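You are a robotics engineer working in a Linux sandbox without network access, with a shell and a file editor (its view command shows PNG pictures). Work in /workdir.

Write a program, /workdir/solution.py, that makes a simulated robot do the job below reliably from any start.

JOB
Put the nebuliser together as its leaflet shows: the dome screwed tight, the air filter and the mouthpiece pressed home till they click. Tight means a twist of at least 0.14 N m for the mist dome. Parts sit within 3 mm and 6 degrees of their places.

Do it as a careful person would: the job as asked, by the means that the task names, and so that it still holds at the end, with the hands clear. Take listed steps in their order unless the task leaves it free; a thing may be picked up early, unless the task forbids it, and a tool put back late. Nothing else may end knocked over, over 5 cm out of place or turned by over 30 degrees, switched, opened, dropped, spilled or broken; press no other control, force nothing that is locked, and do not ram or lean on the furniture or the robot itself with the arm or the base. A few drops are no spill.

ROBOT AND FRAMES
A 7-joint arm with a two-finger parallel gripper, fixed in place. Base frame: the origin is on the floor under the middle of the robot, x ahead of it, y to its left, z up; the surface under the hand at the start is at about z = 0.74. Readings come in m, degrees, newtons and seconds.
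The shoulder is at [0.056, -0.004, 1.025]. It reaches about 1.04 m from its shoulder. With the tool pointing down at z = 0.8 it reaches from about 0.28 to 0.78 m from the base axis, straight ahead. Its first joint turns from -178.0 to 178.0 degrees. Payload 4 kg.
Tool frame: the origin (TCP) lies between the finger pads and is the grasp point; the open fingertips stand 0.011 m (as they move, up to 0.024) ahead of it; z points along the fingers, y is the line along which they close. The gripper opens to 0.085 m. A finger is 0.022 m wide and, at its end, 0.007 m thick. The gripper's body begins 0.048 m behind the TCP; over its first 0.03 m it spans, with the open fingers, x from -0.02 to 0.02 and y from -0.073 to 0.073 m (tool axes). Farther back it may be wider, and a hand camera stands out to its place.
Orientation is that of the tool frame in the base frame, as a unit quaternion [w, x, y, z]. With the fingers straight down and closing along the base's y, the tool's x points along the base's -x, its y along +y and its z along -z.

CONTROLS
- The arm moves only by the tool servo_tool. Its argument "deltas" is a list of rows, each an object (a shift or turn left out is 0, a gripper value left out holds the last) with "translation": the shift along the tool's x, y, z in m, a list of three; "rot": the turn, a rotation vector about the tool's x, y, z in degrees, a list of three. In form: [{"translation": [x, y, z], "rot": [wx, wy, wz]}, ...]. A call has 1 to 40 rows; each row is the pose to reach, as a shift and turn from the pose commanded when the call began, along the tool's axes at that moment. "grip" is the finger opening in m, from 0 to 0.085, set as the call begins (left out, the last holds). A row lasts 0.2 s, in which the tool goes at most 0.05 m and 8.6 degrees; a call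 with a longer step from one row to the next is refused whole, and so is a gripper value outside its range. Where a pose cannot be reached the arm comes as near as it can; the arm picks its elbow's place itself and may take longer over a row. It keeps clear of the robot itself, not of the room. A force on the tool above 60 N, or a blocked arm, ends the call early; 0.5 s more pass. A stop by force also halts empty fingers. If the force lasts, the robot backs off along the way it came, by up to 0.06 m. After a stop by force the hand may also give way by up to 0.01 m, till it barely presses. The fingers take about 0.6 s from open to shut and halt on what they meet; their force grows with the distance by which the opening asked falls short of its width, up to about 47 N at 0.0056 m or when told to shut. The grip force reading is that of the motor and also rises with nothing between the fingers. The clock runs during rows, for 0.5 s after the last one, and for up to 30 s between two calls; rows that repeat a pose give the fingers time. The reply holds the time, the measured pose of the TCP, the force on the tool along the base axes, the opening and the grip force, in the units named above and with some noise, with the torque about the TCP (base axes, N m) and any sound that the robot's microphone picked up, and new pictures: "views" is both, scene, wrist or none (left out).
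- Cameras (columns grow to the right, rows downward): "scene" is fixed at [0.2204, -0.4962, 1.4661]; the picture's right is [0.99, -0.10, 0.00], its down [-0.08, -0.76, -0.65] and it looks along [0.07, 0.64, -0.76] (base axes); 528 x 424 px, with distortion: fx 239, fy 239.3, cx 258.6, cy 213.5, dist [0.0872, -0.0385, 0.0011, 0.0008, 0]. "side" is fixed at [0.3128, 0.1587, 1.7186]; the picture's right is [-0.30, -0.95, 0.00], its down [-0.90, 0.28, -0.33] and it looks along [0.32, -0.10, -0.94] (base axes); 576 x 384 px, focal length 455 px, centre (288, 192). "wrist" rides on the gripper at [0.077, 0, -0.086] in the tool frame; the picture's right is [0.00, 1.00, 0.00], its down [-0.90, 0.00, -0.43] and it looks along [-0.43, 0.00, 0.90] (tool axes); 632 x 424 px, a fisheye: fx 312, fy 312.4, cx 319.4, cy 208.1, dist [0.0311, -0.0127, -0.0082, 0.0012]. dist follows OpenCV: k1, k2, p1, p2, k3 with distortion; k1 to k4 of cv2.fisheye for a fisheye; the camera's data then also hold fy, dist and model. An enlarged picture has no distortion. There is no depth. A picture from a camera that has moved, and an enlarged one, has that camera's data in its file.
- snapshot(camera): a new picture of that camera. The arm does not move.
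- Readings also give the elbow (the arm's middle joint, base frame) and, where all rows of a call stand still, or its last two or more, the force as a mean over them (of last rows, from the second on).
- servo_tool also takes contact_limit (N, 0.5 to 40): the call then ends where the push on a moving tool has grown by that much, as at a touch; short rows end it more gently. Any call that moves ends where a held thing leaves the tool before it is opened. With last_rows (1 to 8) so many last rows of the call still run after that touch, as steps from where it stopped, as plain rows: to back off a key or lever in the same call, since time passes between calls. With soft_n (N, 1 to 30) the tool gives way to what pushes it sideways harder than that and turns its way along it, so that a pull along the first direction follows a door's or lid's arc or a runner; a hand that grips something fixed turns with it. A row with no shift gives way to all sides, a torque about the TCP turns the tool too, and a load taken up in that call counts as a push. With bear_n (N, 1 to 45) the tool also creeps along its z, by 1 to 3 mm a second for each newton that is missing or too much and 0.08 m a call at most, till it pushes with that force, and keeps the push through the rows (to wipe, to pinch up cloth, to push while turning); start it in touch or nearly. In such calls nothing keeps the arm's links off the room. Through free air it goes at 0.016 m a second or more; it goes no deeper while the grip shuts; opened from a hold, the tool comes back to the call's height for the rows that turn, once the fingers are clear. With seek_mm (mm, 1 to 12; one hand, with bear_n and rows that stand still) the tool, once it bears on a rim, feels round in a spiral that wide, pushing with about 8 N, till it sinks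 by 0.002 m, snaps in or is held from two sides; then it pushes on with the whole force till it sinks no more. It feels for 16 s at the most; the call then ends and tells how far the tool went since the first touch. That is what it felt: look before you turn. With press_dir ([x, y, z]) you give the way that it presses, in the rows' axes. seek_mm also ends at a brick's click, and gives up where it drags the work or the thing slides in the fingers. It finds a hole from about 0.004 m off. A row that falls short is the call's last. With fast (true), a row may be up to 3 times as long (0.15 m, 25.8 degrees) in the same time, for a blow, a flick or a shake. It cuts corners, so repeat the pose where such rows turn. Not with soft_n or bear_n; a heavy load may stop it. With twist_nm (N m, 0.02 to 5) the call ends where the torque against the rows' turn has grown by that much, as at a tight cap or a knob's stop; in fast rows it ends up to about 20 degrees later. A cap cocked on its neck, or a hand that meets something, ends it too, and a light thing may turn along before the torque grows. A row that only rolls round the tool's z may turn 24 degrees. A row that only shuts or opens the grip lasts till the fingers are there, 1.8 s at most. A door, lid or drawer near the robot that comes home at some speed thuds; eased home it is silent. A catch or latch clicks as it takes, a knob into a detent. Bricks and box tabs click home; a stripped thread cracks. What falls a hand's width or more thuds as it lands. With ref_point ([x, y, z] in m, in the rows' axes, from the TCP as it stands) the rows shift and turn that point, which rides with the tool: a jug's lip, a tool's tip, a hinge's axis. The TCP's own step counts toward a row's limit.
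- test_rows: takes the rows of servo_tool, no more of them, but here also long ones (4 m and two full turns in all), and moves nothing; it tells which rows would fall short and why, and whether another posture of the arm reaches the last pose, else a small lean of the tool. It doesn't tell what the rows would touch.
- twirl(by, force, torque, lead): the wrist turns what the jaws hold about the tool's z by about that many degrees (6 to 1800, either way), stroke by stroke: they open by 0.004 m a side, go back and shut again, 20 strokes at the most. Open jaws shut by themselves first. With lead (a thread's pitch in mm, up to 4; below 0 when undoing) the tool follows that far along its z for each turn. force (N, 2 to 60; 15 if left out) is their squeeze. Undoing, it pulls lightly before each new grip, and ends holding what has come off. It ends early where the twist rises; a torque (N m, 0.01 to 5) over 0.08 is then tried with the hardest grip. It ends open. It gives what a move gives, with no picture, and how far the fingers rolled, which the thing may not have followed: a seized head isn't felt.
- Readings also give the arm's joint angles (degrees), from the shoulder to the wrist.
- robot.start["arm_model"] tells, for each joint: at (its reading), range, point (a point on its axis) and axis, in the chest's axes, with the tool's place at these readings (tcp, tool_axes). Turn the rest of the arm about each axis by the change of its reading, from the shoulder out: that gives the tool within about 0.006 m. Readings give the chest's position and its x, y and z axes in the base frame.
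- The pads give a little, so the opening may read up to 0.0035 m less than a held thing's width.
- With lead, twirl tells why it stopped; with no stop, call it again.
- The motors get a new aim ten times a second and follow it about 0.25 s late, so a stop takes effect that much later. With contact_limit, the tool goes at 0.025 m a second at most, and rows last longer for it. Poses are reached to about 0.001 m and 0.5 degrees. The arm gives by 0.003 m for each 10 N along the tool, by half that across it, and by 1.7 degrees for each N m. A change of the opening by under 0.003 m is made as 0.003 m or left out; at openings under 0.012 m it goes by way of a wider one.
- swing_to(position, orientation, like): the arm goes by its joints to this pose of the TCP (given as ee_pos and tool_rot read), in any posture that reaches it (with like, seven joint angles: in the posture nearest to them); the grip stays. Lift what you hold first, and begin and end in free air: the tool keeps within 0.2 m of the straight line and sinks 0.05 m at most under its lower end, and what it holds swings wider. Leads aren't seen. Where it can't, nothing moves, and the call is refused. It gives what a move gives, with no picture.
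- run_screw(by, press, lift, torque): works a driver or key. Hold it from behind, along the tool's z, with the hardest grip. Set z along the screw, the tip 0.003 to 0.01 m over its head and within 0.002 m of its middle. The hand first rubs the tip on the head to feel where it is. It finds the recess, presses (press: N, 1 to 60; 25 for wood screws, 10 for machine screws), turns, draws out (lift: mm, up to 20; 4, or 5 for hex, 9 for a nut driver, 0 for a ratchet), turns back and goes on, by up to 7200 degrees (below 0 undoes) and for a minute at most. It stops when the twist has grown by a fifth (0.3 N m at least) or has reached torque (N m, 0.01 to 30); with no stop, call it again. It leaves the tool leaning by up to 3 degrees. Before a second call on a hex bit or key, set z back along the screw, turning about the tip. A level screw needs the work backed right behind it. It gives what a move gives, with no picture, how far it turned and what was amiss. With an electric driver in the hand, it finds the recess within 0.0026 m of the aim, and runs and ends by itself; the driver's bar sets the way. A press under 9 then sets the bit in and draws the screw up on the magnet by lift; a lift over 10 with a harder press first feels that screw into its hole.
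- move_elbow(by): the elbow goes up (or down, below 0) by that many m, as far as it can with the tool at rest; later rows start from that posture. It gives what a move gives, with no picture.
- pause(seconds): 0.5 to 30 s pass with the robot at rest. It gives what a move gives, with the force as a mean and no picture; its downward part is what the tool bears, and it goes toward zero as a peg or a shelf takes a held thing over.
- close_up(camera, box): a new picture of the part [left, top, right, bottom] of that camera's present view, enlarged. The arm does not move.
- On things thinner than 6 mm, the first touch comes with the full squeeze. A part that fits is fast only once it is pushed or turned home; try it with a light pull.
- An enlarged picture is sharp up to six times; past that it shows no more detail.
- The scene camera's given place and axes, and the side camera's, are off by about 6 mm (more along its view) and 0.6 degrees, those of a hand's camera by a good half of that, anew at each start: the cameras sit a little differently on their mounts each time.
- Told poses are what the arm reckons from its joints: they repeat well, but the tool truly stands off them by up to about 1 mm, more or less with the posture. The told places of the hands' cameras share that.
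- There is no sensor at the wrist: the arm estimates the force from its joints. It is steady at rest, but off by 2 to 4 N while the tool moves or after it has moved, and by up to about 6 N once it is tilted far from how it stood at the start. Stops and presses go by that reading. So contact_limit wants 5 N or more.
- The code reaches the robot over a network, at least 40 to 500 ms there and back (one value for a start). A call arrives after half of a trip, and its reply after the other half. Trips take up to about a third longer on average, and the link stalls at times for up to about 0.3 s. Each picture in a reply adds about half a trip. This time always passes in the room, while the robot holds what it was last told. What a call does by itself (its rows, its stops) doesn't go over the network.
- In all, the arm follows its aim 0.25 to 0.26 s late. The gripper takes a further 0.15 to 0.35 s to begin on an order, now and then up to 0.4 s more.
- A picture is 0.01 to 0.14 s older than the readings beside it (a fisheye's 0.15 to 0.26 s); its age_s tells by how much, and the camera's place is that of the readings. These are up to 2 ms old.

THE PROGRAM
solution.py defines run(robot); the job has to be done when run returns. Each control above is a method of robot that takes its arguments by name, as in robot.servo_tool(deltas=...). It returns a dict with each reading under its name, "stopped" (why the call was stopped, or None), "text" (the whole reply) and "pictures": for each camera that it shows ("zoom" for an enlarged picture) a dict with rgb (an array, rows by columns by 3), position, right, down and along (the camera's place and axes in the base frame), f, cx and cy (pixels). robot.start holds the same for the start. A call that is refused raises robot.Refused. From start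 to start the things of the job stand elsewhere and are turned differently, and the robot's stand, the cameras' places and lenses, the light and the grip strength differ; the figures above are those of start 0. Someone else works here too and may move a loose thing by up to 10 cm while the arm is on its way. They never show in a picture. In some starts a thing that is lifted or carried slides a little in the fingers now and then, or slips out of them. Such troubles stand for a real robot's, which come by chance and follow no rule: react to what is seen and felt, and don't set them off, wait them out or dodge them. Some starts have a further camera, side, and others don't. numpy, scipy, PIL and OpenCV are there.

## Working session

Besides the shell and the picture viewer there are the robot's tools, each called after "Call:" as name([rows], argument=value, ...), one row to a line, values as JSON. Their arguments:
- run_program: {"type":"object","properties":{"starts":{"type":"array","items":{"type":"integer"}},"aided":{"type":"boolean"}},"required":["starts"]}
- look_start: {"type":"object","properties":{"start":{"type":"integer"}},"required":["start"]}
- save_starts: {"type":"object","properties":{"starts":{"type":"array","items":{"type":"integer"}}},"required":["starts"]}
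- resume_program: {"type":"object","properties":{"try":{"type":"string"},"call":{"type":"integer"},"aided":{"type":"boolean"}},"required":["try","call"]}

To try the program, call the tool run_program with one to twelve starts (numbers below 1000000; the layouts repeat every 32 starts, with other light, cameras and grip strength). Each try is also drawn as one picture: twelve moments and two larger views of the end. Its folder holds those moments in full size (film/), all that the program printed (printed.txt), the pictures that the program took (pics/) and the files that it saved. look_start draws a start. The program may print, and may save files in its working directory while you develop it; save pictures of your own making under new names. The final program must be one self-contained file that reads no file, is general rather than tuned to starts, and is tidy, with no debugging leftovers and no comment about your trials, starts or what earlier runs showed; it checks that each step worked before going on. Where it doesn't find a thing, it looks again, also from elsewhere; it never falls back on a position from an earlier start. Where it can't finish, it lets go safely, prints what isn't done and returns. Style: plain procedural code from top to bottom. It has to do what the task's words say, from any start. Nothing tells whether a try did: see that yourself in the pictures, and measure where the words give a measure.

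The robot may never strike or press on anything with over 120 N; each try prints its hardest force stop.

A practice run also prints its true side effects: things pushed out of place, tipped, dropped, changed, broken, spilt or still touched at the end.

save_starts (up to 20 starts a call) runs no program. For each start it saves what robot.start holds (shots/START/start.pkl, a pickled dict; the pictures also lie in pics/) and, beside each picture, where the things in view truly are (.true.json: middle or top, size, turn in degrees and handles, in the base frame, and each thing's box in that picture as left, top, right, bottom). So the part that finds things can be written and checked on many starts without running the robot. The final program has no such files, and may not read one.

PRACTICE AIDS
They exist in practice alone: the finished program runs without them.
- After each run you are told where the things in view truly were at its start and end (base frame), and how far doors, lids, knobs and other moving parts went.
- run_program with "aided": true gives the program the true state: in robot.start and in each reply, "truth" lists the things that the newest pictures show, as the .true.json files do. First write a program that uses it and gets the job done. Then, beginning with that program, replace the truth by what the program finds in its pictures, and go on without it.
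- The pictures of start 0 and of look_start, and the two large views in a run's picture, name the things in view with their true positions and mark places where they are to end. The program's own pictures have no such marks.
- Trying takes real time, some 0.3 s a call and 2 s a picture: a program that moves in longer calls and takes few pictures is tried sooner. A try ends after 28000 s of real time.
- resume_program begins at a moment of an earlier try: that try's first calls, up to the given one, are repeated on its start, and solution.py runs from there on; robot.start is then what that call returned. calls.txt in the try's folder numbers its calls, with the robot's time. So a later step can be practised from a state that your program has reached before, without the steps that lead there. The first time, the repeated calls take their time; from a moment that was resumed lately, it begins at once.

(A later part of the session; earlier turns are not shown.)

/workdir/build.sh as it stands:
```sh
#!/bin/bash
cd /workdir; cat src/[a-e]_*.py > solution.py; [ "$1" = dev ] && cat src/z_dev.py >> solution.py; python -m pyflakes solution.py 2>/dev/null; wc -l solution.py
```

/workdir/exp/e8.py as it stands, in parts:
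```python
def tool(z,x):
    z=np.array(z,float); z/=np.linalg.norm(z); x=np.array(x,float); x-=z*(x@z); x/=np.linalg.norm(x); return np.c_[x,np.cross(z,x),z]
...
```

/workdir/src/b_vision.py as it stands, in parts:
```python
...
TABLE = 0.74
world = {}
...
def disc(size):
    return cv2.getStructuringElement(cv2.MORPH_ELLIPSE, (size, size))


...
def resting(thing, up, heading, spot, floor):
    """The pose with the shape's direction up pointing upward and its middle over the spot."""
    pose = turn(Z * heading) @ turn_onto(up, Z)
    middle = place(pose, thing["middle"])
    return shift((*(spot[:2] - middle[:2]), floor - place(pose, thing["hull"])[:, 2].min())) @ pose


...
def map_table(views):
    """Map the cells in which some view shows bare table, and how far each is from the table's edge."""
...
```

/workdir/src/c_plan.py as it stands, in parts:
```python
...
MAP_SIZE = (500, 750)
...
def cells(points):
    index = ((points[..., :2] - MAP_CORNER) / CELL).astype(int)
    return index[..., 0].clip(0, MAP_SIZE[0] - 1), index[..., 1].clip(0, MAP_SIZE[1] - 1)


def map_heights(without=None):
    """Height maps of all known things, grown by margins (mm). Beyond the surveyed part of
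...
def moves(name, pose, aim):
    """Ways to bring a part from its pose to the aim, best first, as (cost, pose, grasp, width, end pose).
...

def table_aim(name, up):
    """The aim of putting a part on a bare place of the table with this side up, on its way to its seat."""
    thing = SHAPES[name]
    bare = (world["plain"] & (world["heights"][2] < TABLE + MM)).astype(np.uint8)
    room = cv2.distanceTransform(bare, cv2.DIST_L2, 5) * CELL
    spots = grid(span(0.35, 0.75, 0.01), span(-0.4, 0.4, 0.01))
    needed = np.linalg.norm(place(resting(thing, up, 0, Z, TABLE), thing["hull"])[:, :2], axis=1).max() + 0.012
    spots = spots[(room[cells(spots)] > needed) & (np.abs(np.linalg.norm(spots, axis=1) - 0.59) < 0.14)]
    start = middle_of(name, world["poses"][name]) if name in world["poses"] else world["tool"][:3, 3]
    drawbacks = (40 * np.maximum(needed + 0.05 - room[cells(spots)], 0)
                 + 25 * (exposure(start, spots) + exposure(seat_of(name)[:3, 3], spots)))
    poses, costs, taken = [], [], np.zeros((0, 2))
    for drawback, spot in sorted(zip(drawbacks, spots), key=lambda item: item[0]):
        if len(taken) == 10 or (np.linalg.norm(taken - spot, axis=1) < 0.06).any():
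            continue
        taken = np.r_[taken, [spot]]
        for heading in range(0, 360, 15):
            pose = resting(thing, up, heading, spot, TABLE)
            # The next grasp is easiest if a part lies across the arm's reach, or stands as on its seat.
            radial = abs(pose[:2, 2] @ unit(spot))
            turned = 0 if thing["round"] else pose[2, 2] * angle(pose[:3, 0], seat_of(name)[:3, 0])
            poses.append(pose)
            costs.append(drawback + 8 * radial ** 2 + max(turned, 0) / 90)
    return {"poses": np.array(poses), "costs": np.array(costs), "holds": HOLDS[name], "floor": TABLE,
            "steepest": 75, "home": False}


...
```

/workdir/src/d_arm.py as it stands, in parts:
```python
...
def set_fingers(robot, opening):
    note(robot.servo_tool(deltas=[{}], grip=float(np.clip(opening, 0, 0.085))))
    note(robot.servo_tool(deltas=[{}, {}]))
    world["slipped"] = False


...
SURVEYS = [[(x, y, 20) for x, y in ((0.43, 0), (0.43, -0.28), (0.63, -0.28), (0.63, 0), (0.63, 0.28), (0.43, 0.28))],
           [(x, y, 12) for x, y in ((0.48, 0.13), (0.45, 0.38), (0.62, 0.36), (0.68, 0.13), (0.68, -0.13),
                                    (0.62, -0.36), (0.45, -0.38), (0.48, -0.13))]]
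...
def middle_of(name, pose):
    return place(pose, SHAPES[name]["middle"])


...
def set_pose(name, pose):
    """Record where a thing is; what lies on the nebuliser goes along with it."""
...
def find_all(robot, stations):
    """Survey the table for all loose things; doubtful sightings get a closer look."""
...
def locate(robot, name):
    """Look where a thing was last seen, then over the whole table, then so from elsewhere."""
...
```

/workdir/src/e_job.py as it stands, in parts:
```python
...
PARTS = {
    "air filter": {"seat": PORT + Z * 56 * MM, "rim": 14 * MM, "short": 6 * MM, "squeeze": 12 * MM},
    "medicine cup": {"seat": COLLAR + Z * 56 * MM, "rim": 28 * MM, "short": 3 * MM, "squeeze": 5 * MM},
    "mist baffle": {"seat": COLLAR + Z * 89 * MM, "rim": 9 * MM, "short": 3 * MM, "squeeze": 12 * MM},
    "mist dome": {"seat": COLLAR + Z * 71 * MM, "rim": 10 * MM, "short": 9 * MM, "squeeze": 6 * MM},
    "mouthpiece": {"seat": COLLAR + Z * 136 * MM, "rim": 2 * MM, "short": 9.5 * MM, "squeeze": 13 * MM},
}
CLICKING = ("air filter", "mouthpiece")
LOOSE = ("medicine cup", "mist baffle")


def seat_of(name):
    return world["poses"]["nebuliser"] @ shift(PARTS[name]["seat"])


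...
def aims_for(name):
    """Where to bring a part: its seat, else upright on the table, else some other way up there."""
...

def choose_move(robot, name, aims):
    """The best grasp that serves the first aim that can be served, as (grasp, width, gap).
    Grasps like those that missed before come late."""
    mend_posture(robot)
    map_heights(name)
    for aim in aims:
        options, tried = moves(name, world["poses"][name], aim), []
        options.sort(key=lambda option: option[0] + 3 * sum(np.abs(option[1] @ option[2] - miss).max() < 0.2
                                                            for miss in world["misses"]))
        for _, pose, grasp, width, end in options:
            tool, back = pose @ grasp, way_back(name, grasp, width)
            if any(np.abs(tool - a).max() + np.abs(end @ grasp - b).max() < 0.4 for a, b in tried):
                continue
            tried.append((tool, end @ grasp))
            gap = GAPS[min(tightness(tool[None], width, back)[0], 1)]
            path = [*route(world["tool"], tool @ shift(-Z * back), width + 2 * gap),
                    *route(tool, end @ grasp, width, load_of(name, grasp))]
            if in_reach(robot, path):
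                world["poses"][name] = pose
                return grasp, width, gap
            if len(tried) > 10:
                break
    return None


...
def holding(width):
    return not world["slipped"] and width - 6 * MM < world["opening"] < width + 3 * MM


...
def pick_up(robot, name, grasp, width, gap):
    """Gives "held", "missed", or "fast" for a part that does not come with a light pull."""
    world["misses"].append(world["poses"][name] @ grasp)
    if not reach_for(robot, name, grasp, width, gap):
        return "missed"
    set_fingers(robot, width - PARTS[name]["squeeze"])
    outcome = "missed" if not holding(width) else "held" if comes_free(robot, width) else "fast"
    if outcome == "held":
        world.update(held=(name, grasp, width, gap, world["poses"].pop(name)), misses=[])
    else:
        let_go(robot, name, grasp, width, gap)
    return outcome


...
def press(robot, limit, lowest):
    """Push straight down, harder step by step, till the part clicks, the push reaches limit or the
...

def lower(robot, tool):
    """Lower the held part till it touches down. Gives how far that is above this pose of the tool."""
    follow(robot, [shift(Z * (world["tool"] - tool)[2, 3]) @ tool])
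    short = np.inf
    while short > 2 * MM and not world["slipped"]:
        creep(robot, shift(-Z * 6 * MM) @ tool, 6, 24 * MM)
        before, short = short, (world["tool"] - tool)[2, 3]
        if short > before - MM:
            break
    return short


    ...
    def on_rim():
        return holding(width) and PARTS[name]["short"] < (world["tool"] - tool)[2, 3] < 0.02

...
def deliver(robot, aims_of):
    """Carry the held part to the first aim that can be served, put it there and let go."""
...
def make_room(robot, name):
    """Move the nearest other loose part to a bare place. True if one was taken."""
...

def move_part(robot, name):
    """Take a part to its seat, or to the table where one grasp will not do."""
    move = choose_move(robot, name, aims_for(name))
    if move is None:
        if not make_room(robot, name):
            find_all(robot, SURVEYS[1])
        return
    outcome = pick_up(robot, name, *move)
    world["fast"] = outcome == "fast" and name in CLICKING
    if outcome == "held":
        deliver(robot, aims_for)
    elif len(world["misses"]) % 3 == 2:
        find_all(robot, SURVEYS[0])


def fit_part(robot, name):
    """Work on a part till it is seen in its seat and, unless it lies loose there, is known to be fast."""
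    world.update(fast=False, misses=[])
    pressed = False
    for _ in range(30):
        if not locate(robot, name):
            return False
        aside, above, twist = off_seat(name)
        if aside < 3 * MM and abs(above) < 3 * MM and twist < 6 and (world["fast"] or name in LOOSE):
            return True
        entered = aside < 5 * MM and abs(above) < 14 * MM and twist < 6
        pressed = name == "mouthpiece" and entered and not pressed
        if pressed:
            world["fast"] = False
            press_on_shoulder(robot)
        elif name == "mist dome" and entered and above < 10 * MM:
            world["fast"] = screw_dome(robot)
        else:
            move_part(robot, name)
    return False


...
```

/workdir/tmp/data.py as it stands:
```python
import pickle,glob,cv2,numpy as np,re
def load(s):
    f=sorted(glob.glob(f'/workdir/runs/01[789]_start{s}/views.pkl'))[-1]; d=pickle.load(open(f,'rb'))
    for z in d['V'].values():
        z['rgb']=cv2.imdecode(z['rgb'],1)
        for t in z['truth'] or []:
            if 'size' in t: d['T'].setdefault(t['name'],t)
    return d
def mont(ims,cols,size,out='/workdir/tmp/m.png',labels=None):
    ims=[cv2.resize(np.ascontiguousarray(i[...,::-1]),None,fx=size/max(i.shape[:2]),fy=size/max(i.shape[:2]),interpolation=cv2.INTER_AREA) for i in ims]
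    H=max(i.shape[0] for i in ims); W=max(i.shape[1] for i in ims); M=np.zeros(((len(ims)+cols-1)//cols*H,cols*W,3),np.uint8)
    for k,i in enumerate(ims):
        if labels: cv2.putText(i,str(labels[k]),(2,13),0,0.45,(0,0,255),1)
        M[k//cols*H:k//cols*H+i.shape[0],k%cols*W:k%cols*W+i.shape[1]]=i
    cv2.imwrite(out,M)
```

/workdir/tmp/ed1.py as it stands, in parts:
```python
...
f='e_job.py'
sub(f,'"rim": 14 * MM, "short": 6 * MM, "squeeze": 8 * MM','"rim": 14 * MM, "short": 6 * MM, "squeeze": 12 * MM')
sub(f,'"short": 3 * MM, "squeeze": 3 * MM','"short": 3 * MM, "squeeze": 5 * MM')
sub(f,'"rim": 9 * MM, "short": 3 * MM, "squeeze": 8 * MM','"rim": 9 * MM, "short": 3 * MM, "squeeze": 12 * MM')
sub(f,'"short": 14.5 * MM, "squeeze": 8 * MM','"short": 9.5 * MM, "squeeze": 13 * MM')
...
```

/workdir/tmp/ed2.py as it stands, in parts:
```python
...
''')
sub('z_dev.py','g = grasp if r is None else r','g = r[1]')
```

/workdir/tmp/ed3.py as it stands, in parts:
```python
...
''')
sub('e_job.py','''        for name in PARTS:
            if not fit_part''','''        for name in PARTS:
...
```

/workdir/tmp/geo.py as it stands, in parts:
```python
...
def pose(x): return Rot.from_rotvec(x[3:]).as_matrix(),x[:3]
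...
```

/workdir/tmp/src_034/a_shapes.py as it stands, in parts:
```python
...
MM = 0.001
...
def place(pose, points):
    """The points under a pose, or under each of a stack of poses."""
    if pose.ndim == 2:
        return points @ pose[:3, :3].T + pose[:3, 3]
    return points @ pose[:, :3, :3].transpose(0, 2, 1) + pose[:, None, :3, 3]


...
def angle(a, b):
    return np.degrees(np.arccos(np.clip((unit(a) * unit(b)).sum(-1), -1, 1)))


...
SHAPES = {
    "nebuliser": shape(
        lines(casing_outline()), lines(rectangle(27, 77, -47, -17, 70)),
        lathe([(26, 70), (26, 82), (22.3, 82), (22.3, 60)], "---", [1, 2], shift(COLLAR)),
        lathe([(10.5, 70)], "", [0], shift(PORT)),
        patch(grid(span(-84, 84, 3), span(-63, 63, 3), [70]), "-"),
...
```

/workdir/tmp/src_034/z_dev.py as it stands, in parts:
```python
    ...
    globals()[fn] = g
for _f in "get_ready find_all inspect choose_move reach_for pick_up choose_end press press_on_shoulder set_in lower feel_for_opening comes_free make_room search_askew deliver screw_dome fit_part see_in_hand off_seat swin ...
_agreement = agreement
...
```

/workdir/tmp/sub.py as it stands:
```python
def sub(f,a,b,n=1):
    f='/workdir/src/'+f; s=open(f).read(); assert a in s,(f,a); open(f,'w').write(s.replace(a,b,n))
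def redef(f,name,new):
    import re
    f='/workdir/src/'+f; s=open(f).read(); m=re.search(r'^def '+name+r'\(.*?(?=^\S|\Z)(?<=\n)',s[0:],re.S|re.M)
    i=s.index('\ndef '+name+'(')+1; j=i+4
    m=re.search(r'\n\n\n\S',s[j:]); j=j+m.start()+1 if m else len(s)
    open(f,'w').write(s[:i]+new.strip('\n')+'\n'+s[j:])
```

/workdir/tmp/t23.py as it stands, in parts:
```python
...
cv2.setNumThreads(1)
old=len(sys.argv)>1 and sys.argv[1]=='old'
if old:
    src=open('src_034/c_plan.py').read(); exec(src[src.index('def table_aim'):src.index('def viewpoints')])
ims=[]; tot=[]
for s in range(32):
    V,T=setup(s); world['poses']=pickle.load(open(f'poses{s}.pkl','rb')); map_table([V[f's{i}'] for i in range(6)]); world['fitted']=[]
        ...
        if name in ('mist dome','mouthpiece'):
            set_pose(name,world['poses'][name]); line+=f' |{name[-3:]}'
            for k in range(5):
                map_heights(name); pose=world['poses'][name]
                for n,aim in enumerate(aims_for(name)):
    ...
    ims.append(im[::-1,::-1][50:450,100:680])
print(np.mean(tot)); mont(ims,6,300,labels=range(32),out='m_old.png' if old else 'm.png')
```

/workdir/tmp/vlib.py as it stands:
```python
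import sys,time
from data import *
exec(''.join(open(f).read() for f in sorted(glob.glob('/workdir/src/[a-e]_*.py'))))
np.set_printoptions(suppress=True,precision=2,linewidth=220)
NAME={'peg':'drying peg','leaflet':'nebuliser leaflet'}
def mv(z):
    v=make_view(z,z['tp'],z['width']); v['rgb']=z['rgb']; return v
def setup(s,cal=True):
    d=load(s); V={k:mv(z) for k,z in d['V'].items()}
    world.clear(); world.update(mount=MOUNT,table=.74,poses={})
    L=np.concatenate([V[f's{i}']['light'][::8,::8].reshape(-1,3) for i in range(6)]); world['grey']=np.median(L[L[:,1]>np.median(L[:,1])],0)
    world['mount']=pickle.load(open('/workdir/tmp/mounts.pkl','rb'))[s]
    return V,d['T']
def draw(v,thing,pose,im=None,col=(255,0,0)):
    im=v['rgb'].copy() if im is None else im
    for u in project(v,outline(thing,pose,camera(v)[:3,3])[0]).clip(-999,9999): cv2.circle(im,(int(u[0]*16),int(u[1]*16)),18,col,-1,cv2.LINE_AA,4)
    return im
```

View /workdir/tmp/m.png

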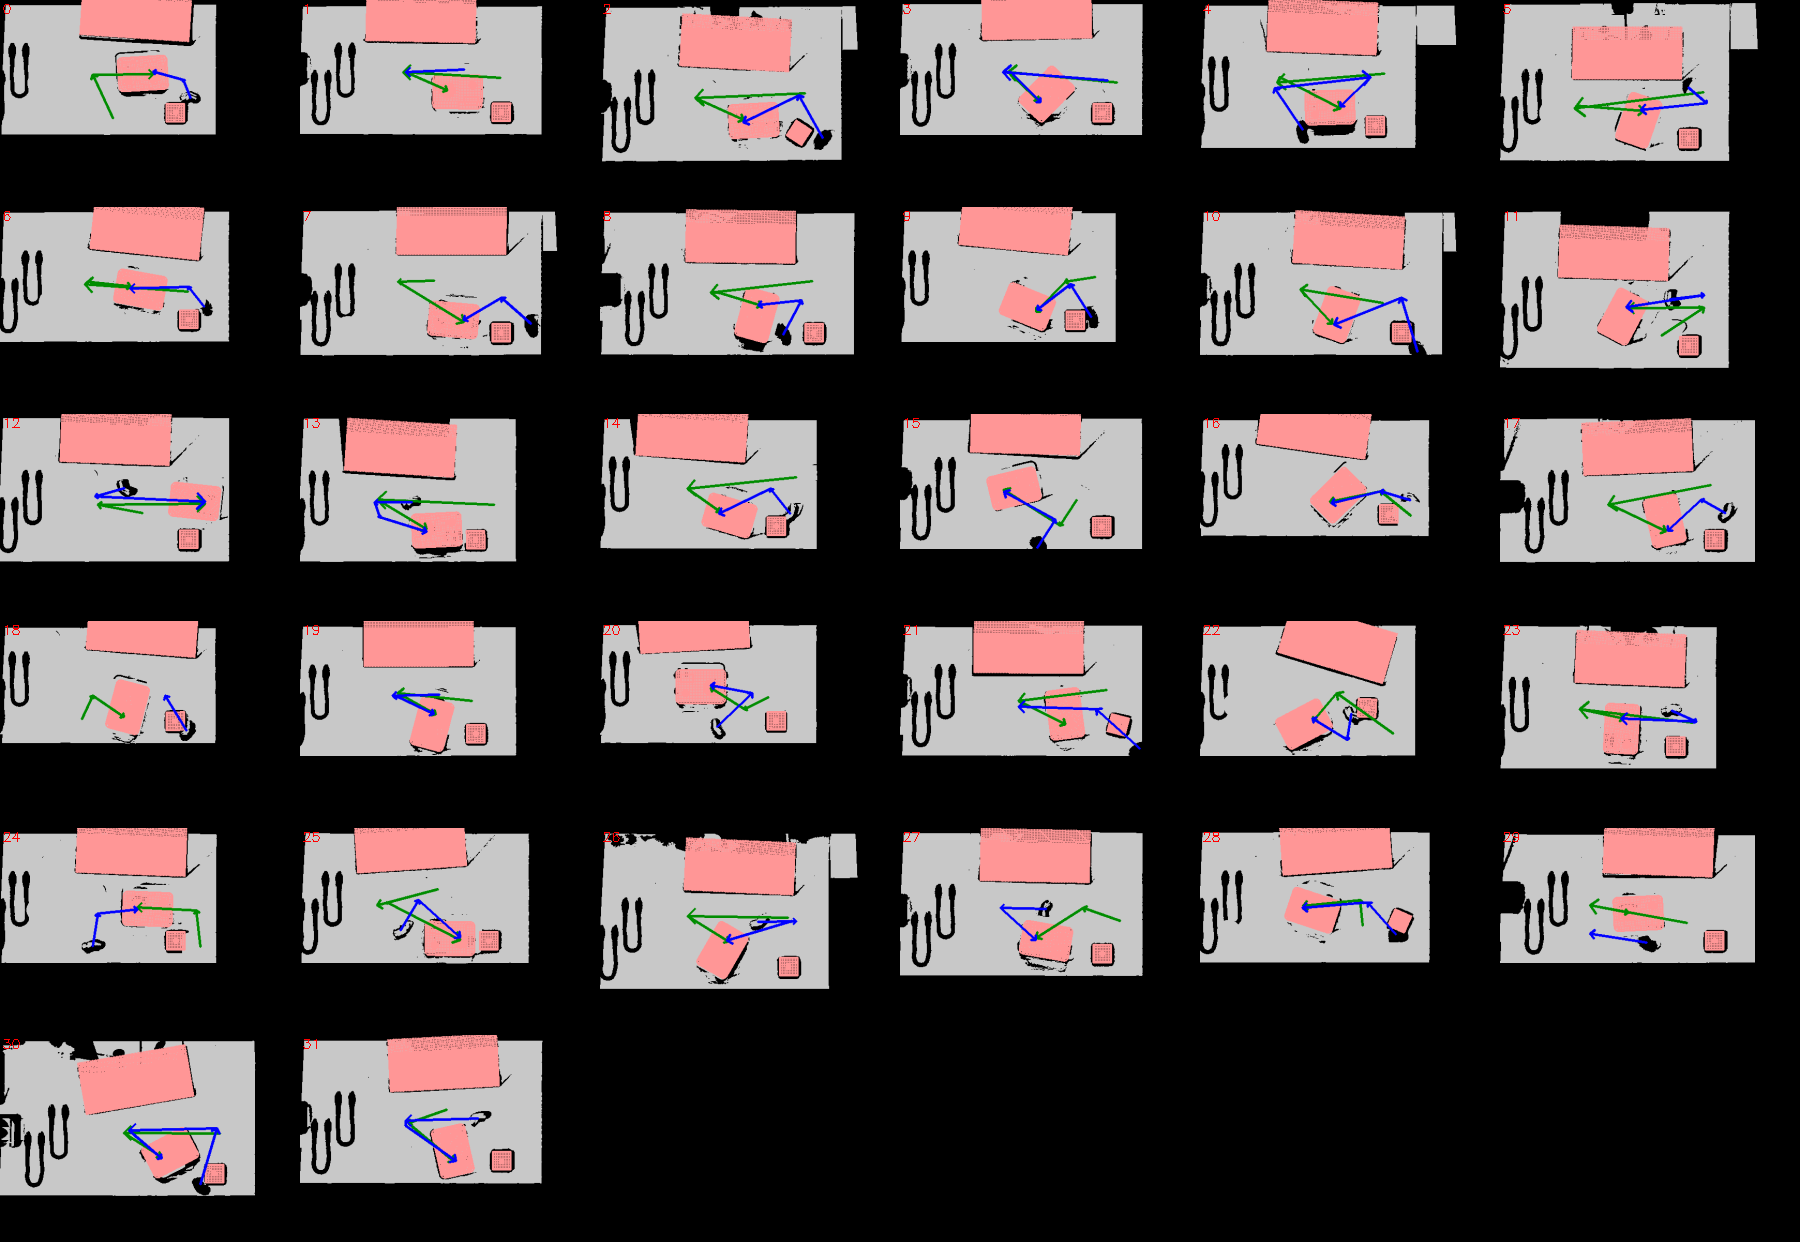

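```bash
cd /workdir/tmp; cat o_old.txt
```

```text
 0 |ome S3.9(w59 40/50 3) H1.1(w59 10/10 5) |ece S9.1(w25 35/67 1) H5.1(w26 10/10t 4) 5s
 1 |ome L5.0(w59 10/10 11) S3.2(w59 40/50 1) H0.1(w59 0/0 4) |ece L10.6(w69 3/7t 6) L1.7(w26 14/14 0) L1.7(w26 14/14 0) L1.7(w26 14/14 0) L1.7(w26 14/14 0) 21s
 2 |ome S5.1(w59 38/55 3) H0.1(w59 5/5 5) |ece S9.8(w26 30/65 2) H2.1(w26 0/0 9) 5s
 3 |ome S12.7(w59 39/65t 7) H0.1(w59 5/5 4) |ece L4.9(w26 8/4 5) L3.6(w26 20/20 0) L3.6(w26 20/20 0) L3.6(w26 20/20 0) L3.6(w26 20/20 0) 13s
 4 |ome L4.3(w59 8/10 3) S4.5(w59 42/50 0) H0.1(w59 10/10 7) |ece L3.6(w26 8/4 3) S6.9(w26 36/60 1) H2.9(w26 5/5 7) 8s
 5 |ome L7.1(w59 15/15 12) S4.0(w59 40/50 0) H0.1(w59 0/0 7) |ece L3.3(w26 4/1 1) S6.9(w26 36/60 1) H3.6(w26 0/0t 3) 7s
 6 |ome L4.5(w59 5/5 8) S3.3(w59 42/50 0) H0.2(w59 10/10 3) |ece S8.9(w25 41/64 11) H2.2(w26 5/5 4) 5s
 7 |ome S9.8(w59 36/70 2) H0.1(w59 5/5 5) |ece S7.1(w26 35/60 3) H2.1(w26 5/5 5) 3s
 8 |ome L4.0(w59 20/20 1) S4.1(w59 35/55 0) H0.1(w59 0/0 3) |ece S7.8(w26 35/60 2) H2.6(w26 0/0 4) 5s
 9 |ome S5.6(w59 29/65 2) H0.1(w59 10/10 5) |ece S9.4(w26 37/70t 3) H2.1(w26 5/5 5) 4s
10 |ome S7.9(w19 20/70 1) H0.1(w59 10/10 8) |ece S7.8(w26 34/60 7) H2.6(w26 5/5 8) 4s
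11 |ome S5.0(w59 33/60t 3) H0.1(w59 0/0 5) |ece L2.7(w26 4/1 2) S6.5(w26 36/60 0) H2.2(w26 5/5 6) 6s
12 |ome S6.1(w59 38/55 2) H0.1(w59 10/10 9) |ece S8.2(w26 28/65 1) H2.3(w26 5/5 10) 4s
13 |ome S4.9(w59 36/55 2) H0.1(w59 5/5 5) |ece L4.6(w26 6/1t 1) S5.6(w26 36/60 0) H2.2(w26 5/5 6) 7s
14 |ome S4.4(w59 41/50 2) H1.1(w59 10/10 5) |ece S8.4(w26 35/60 2) H3.3(w26 0/0 6) 4s
15 |ome S4.5(w59 51/40 2) H0.2(w59 10/10 5) |ece S8.3(w26 39/55 5) H2.3(w26 5/5 5) 5s
16 |ome S6.9(w59 38/55 3) H0.2(w59 10/10 7) |ece S9.6(w25 38/64 2) H2.8(w26 5/5 7) 4s
17 |ome L4.3(w59 20/20 1) L3.8(w59 25/25 0) L3.8(w59 25/25 0) L3.8(w59 25/25 0) L3.8(w59 25/25 0) |ece S8.2(w26 28/65 2) H4.2(w26 5/5t 5) 11s
18 |ome S7.1(w59 52/40t 1) H0.1(w59 5/5 5) |ece L6.1(w26 19/15 5) L4.1(w26 14/14 0) L4.1(w26 14/14 0) L4.1(w26 14/14 0) L4.1(w26 14/14 0) 11s
19 |ome S10.1(w19 36/70 4) H0.1(w59 10/10 4) |ece L9.2(w67 3/22 2) L3.0(w26 20/20 0) S7.6(w26 31/65 0) H2.6(w26 5/5 4) 7s
20 |ome S4.2(w59 41/50t 1) H0.3(w59 10/10 4) |ece L3.4(w26 8/6 3) S6.0(w26 31/65 0) H2.6(w26 5/5 6) 7s
21 |ome S5.0(w59 50/40 5) H0.1(w59 5/5 5) |ece L6.4(w26 5/6 10) L4.0(w26 14/14 0) L3.8(w26 14/14 0) L3.8(w26 14/14 0) L3.8(w26 14/14 0) 12s
22 |ome S6.4(w59 25/65 5) H0.2(w59 5/5 4) |ece L4.9(w26 9/20 2) L3.7(w26 14/14 0) S9.6(w26 39/60t 0) H2.1(w26 0/0 8) 8s
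23 |ome S5.3(w59 35/55 2) H0.1(w59 0/0 4) |ece S9.0(w25 40/64 1) H3.9(w26 10/10t 4) 6s
24 |ome S5.9(w59 25/65 5) H0.1(w59 10/10 7) |ece S6.6(w26 29/65 2) H3.9(w26 0/0t 4) 6s
25 |ome L4.2(w59 9/10 2) S6.5(w59 25/65t 0) H0.1(w59 10/10 6) |ece S8.5(w25 33/67 2) H2.3(w26 5/5 10) 7s
26 |ome S4.8(w59 43/50 3) H0.1(w59 0/0 3) |ece L2.3(w26 3/1 3) S5.5(w26 36/60 0) H2.1(w26 5/5 4) 9s
27 |ome S4.3(w59 43/50 2) H0.1(w59 10/10 5) |ece L2.8(w26 5/6 1) S7.6(w26 36/60t 2) S2.2(w25 7/7 1) S1.9(w25 7/7 0) S1.9(w25 7/7 0) 11s
28 |ome S5.3(w59 21/70 1) H0.1(w59 10/10 5) |ece L6.7(w26 38/17 3) S8.0(w25 44/64 0) H2.9(w26 5/5 5) 5s
29 |ome S5.6(w59 35/55 1) H0.2(w59 10/10 7) |ece L4.9(w26 4/1 6) S5.7(w26 36/60 0) H2.1(w26 5/5 6) 6s
30 |ome S5.5(w59 47/45 5) H0.1(w59 0/0 4) |ece L5.4(w26 6/6 13) S4.7(w26 36/60 0) H2.1(w26 0/0 5) 7s
31 |ome S6.5(w59 35/55t 1) H0.1(w59 5/5 7) |ece L3.7(w26 9/15 2) S6.5(w26 36/60 0) H2.2(w26 5/5 7) 6s
0.08542417218239151
```

```bash
cd /workdir; cat > tmp/ed4.py <<'E'
import sys; sys.path.insert(0,'tmp')
from sub import *
sub('c_plan.py','''            poses.append(pose)
            costs.append(drawback + 8 * radial ** 2 + max(turned, 0) / 90)
''','''            stuck = sum(alike(name, pose, other) for other in world["dead ends"])
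            poses.append(pose)
            costs.append(drawback + 8 * radial ** 2 + max(turned, 0) / 90 + 6 * stuck)
''')
sub('c_plan.py','''def table_aim(''','''def alike(name, pose, other):
    axes = [2] if SHAPES[name]["round"] else [0, 2]
    return (np.linalg.norm(middle_of(name, pose) - middle_of(name, other)) < 0.05
            and angle(pose[:3, axes].T, other[:3, axes].T).max() < 50)


def table_aim(''')
sub('e_job.py','''def choose_move(''','''def plan_ahead(name):
    """Mark the places on the table from which a part would get no further, till its best move leads on."""
    map_heights(name)
    for _ in range(8):
        aims = list(aims_for(name))
        for rank, aim in enumerate(aims):
            options = moves(name, world["poses"][name], aim)
            if options:
                break
        if not options or rank == 0 or any(moves(name, options[0][4], aim) for aim in aims[:min(rank, 2)]):
            return
        world["dead ends"].append(options[0][4])


def choose_move(''')
sub('e_job.py','''    move = choose_move(robot, name, aims_for(name))
    if move is None:''','''    plan_ahead(name)
    move = choose_move(robot, name, aims_for(name))
    if move is None:''')
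sub('e_job.py','world.update(fast=False, misses=[])','world.update({"fast": False, "misses": [], "dead ends": []})')
sub('z_dev.py','choose_move reach_for','plan_ahead choose_move reach_for')
E
python tmp/ed4.py; cd tmp; python - <<'E'
s=open('t23.py').read()
s=s.replace("map_heights(name); pose=","plan_ahead(name); line+='*'*(len(world['dead ends'])-nd); nd=len(world['dead ends']); pose=").replace("line+=f' |{name[-3:]}'","line+=f' |{name[-3:]}'; world['dead ends']=[]; nd=0")
s=s.replace("old=len(sys.argv)>1 and sys.argv[1]=='old'","old=False").replace("for s in range(32)","for s in range(int(sys.argv[1]),32,2)").replace("labels=range(32),out='m_old.png' if old else 'm.png'","labels=range(int(sys.argv[1]),32,2),out=f'm{sys.argv[1]}.png'")
open('t23.py','w').write(s)
E
export OMP_NUM_THREADS=1; python t23.py 0 > o0.txt 2>&1 & python t23.py 1 > o1.txt 2>&1; wait; sort -n o0.txt o1.txt
```

```text
 0 |ome S3.9(w59 40/50 3) H1.1(w59 10/10 5) |ece S9.1(w25 35/67 1) H5.1(w26 10/10t 4) 11s
0.08773273707430429
0.09455277269981512
 1 |ome L3.6(w59 20/20 6) S3.1(w59 50/40 0) H0.1(w59 10/10 4) |ece** L10.0(w69 3/7t 4) S5.6(w26 36/60 1) H2.2(w26 5/5 4) 23s
 2 |ome S4.6(w59 38/55 3) H0.1(w59 0/0 4) |ece S8.7(w26 30/65 3) H3.1(w26 0/0 7) 10s
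 3 |ome S11.5(w59 39/65t 7) H0.1(w59 10/10 4) |ece L3.4(w26 17/14 6) S6.0(w26 31/65 0) H5.1(w26 5/5 5) 12s
 4 |ome L2.9(w59 8/10 3) S4.0(w59 42/50 0) H0.1(w59 10/10 6) |ece L3.3(w26 8/4 3) S5.7(w26 36/60 2) H2.1(w26 5/5 4) 18s
 5 |ome L4.3(w59 21/21 7) S3.2(w59 40/50 0) H0.1(w59 0/0 4) |ece L2.6(w26 4/1 1) S6.0(w26 36/60 0) H2.1(w26 0/0 5) 20s
 6 |ome L3.6(w59 5/5 8) S4.4(w59 45/45 0) H0.2(w59 10/10 3) |ece S7.9(w25 41/64 2) H3.2(w26 5/5 6) 14s
 7 |ome S9.7(w59 36/70 1) H0.1(w59 10/10 7) |ece S7.1(w26 35/60 3) H2.1(w26 5/5 5) 8s
 8 |ome L2.8(w59 20/20 4) S3.1(w59 35/55 0) H0.1(w59 0/0 3) |ece S6.9(w26 35/60 2) H2.7(w26 5/5 4) 15s
 9 |ome S5.6(w59 29/65 2) H0.1(w59 10/10 5) |ece S9.2(w26 37/70t 3) H2.1(w26 5/5 5) 9s
10 |ome S7.6(w19 20/70 5) H0.1(w59 5/5 5) |ece S7.5(w26 34/60 7) H2.5(w26 5/5 7) 11s
11 |ome S5.0(w59 33/60t 3) H0.1(w59 0/0 5) |ece L2.7(w26 4/1 2) S6.5(w26 36/60 0) H2.2(w26 5/5 6) 16s
12 |ome S5.5(w59 38/55 1) H0.1(w59 10/10 8) |ece S7.8(w26 28/65 1) H2.3(w26 5/5 9) 11s
13 |ome S4.5(w59 41/50 5) H0.1(w59 5/5 5) |ece L3.8(w26 6/1t 1) S5.8(w26 36/60 1) H2.1(w26 5/5 6) 16s
14 |ome S4.1(w59 51/40 4) H1.1(w59 10/10 4) |ece S8.2(w26 35/60 2) H3.1(w26 0/0 6) 11s
15 |ome S4.4(w59 51/40 2) H0.2(w59 10/10 6) |ece S7.1(w26 34/60 6) H2.3(w26 5/5 6) 12s
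16 |ome S6.9(w59 38/55 3) H0.2(w59 10/10 7) |ece S9.6(w25 38/64 2) H2.8(w26 5/5 7) 11s
17 |ome L3.5(w59 20/20 5) S3.6(w59 40/50 0) H0.1(w59 0/0 6) |ece S6.5(w26 28/65 1) H2.5(w26 10/10 5) 14s
18 |ome S6.5(w59 52/40t 2) H0.1(w59 10/10 5) |ece* L7.0(w26 6/6t 5) S7.2(w26 36/60 6) H2.4(w26 5/5 6) 19s
19 |ome S9.9(w19 36/70 4) H0.1(w59 10/10 4) |ece L8.1(w67 3/22 3) S6.8(w26 36/60 0) H2.5(w26 5/5 4) 12s
20 |ome S4.2(w59 41/50t 1) H0.3(w59 10/10 4) |ece L3.1(w26 10/16 4) S6.7(w26 39/60 0) H2.6(w26 15/15 4) 20s
21 |ome S4.5(w59 50/40 6) H0.1(w59 5/5 5) |ece* L6.5(w26 5/6 10) S8.0(w25 39/67 0) H5.2(w26 0/0t 5) 19s
22 |ome S6.4(w59 25/65 5) H0.2(w59 5/5 4) |ece* L5.0(w26 9/20 4) S6.5(w26 36/60 0) H2.1(w26 0/0 10) 15s
23 |ome S5.2(w59 35/55 9) H0.1(w59 5/5 4) |ece S8.9(w25 50/59 2) H2.6(w26 10/10 7) 11s
24 |ome S5.9(w59 25/65 5) H0.1(w59 10/10 7) |ece S5.8(w26 29/65 2) H2.4(w26 0/0 4) 9s
25 |ome L3.9(w59 9/10 2) S4.9(w59 42/50 0) H0.1(w59 10/10 9) |ece S7.9(w25 38/64 1) H2.3(w26 0/0 7) 12s
26 |ome S4.8(w59 43/50 3) H0.1(w59 0/0 3) |ece L2.1(w26 3/1 1) S5.7(w26 36/60 0) H2.1(w26 0/0 5) 15s
27 |ome S4.3(w59 43/50 2) H0.1(w59 10/10 5) |ece L2.2(w26 5/6 1)* S5.2(w26 36/60 0) H3.6(w26 10/10 5) 15s
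28 |ome S5.3(w59 21/70 1) H0.1(w59 10/10 5) |ece L5.5(w26 34/20 2) S6.7(w26 36/60 0) H3.5(w26 0/0 6) 11s
29 |ome S5.5(w59 35/55 9) H0.1(w59 5/5 3) |ece* L3.6(w26 4/1 6) S5.0(w26 36/60 0) H2.2(w26 0/0 5) 17s
30 |ome S5.5(w59 47/45 5) H0.1(w59 0/0 4) |ece L4.0(w26 6/6 5) S6.1(w26 36/60 4) H2.1(w26 0/0 5) 16s
31 |ome S6.1(w59 35/55t 1) H0.1(w59 0/0 7) |ece L3.4(w26 6/1 3) S6.4(w26 36/60 0) H2.4(w26 0/0 8) 13s
```

```bash
cd /workdir
cd tmp; cat > t24.py <<'E'
from vlib import *
cv2.setNumThreads(1)
name=sys.argv[2]; rng=np.random.default_rng(int(sys.argv[1])); bad=[]; n=0; ims=[]
for s in range(int(sys.argv[1]),32,2):
    V,T=setup(s); world['poses']=pickle.load(open(f'poses{s}.pkl','rb')); map_table([V[f's{i}'] for i in range(6)]); world['fitted']=[]; world['dead ends']=[]
    for o in PARTS:
        if o==name: break
        m=np.zeros(MAP_SIZE,np.uint8); m[cells(place(world['poses'][o],SHAPES[o]['hull']))]=1
        world['plain']|=(cv2.dilate(m,disc(31))>0)&(world['inland']>0); world['poses'][o]=seat_of(o)
    map_heights(name); H=world['heights'][2]; th=SHAPES[name]
    im=np.zeros((*MAP_SIZE,3),np.uint8); im[world['plain']]=200; im[(H>TABLE+MM)&(H<TABLE+.2695)]=(150,150,150)
    k=0
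    while k<14:
        spot=seat_of(name)[:3,3]+np.r_[rng.normal(0,.1,2),0]
        pose=resting(th,th['rests'][rng.integers(1 if name=='mouthpiece' else 0,len(th['rests']))],rng.uniform(0,360),spot,TABLE); pts=place(pose,th['hull'])
        if (H[cells(pts)]>TABLE+MM).any() or world['inland'][cells(spot)]<.01: continue
        k+=1; n+=1; set_pose(name,pose)
        ok=any(moves(name,world['poses'][name],aim) for aim in aims_for(name))
        im[cells(pts)]=(0,160,0) if ok else (255,0,0)
        if not ok: bad.append((s,world['poses'][name]))
    ims.append(im[::-1,::-1][100:400,150:600])
print(name,len(bad),n); pickle.dump(bad,open(f'bad{sys.argv[1]}{name[-3:]}.pkl','wb')); mont(ims,4,450,labels=range(int(sys.argv[1]),32,2),out=f'm{sys.argv[1]}.png')
E
export OMP_NUM_THREADS=1; timeout 570 python t24.py 0 mouthpiece & timeout 570 python t24.py 1 mouthpiece; wait
```

```text
mouthpiece 2 224
mouthpiece 2 224
```

View /workdir/tmp/m0.png

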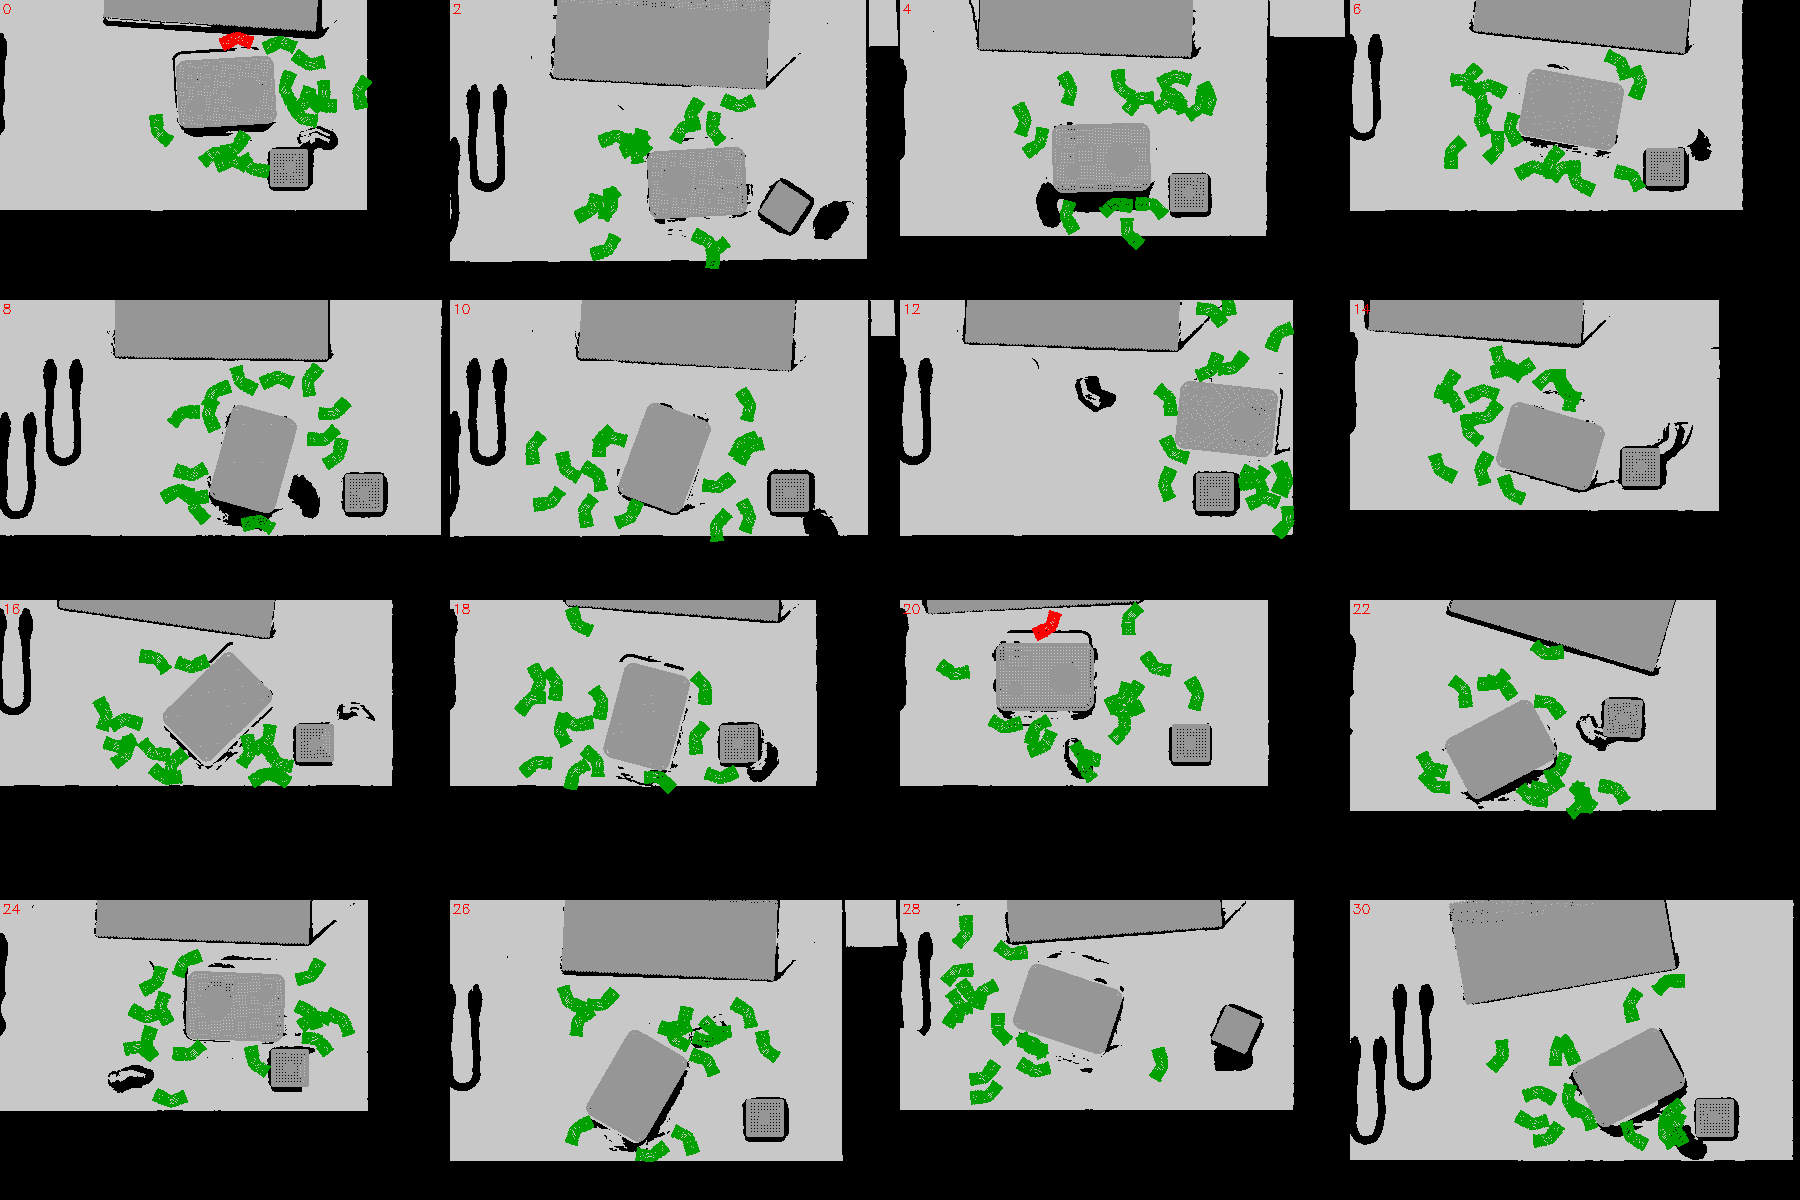

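```bash
cd /workdir; cat > tmp/ed5.py <<'E'
import sys; sys.path.insert(0,'tmp')
from sub import *
f='e_job.py'
sub(f,'"short": 6 * MM, "squeeze": 12 * MM','"short": 6 * MM, "squeeze": 8 * MM')
sub(f,'"short": 3 * MM, "squeeze": 12 * MM','"short": 3 * MM, "squeeze": 8 * MM')
sub(f,'"squeeze": 13 * MM','"squeeze": 8 * MM')
sub(f,'''LOOSE = ("medicine cup", "mist baffle")
''','''LOOSE = ("medicine cup", "mist baffle")
HARD_SQUEEZE = 13 * MM
''')
sub(f,'''    lower(robot, tool)
    if name in CLICKING and on_rim():
        press(robot, 14, tool[2, 3] + PARTS[name]["short"] - MM)
''','''    lower(robot, tool)
    if name in CLICKING and holding(width):
        set_fingers(robot, width - HARD_SQUEEZE)
        if on_rim():
            press(robot, 14, tool[2, 3] + PARTS[name]["short"] - MM)
''')
sub(f,'''        set_fingers(robot, width - PARTS[name]["squeeze"])
        press(''','''        set_fingers(robot, width - HARD_SQUEEZE)
        press(''')
redef(f,'move_part','''def move_part(robot, name):
    """Take a part to its seat, or to the table where one grasp will not do. False if no grasp suits."""
    plan_ahead(name)
    move = choose_move(robot, name, aims_for(name))
    if move is None:
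        if not make_room(robot, name):
            find_all(robot, SURVEYS[1])
        return False
    outcome = pick_up(robot, name, *move)
    world["fast"] = outcome == "fast" and name in CLICKING
    if outcome == "held":
        deliver(robot, aims_for)
    elif len(world["misses"]) % 3 == 2:
        find_all(robot, SURVEYS[0])
    return True
''')
sub(f,'''    pressed = False
    for _ in range(30):
        if not locate(robot, name):''','''    pressed, blocked = False, 0
    for _ in range(30):
        if blocked > 4 or not locate(robot, name):''')
sub(f,'''        else:
            move_part(robot, name)
''','''        elif not move_part(robot, name):
            blocked += 1
''')
E
python tmp/ed5.py; ./build.sh dev
```

```text
1678 solution.py
```

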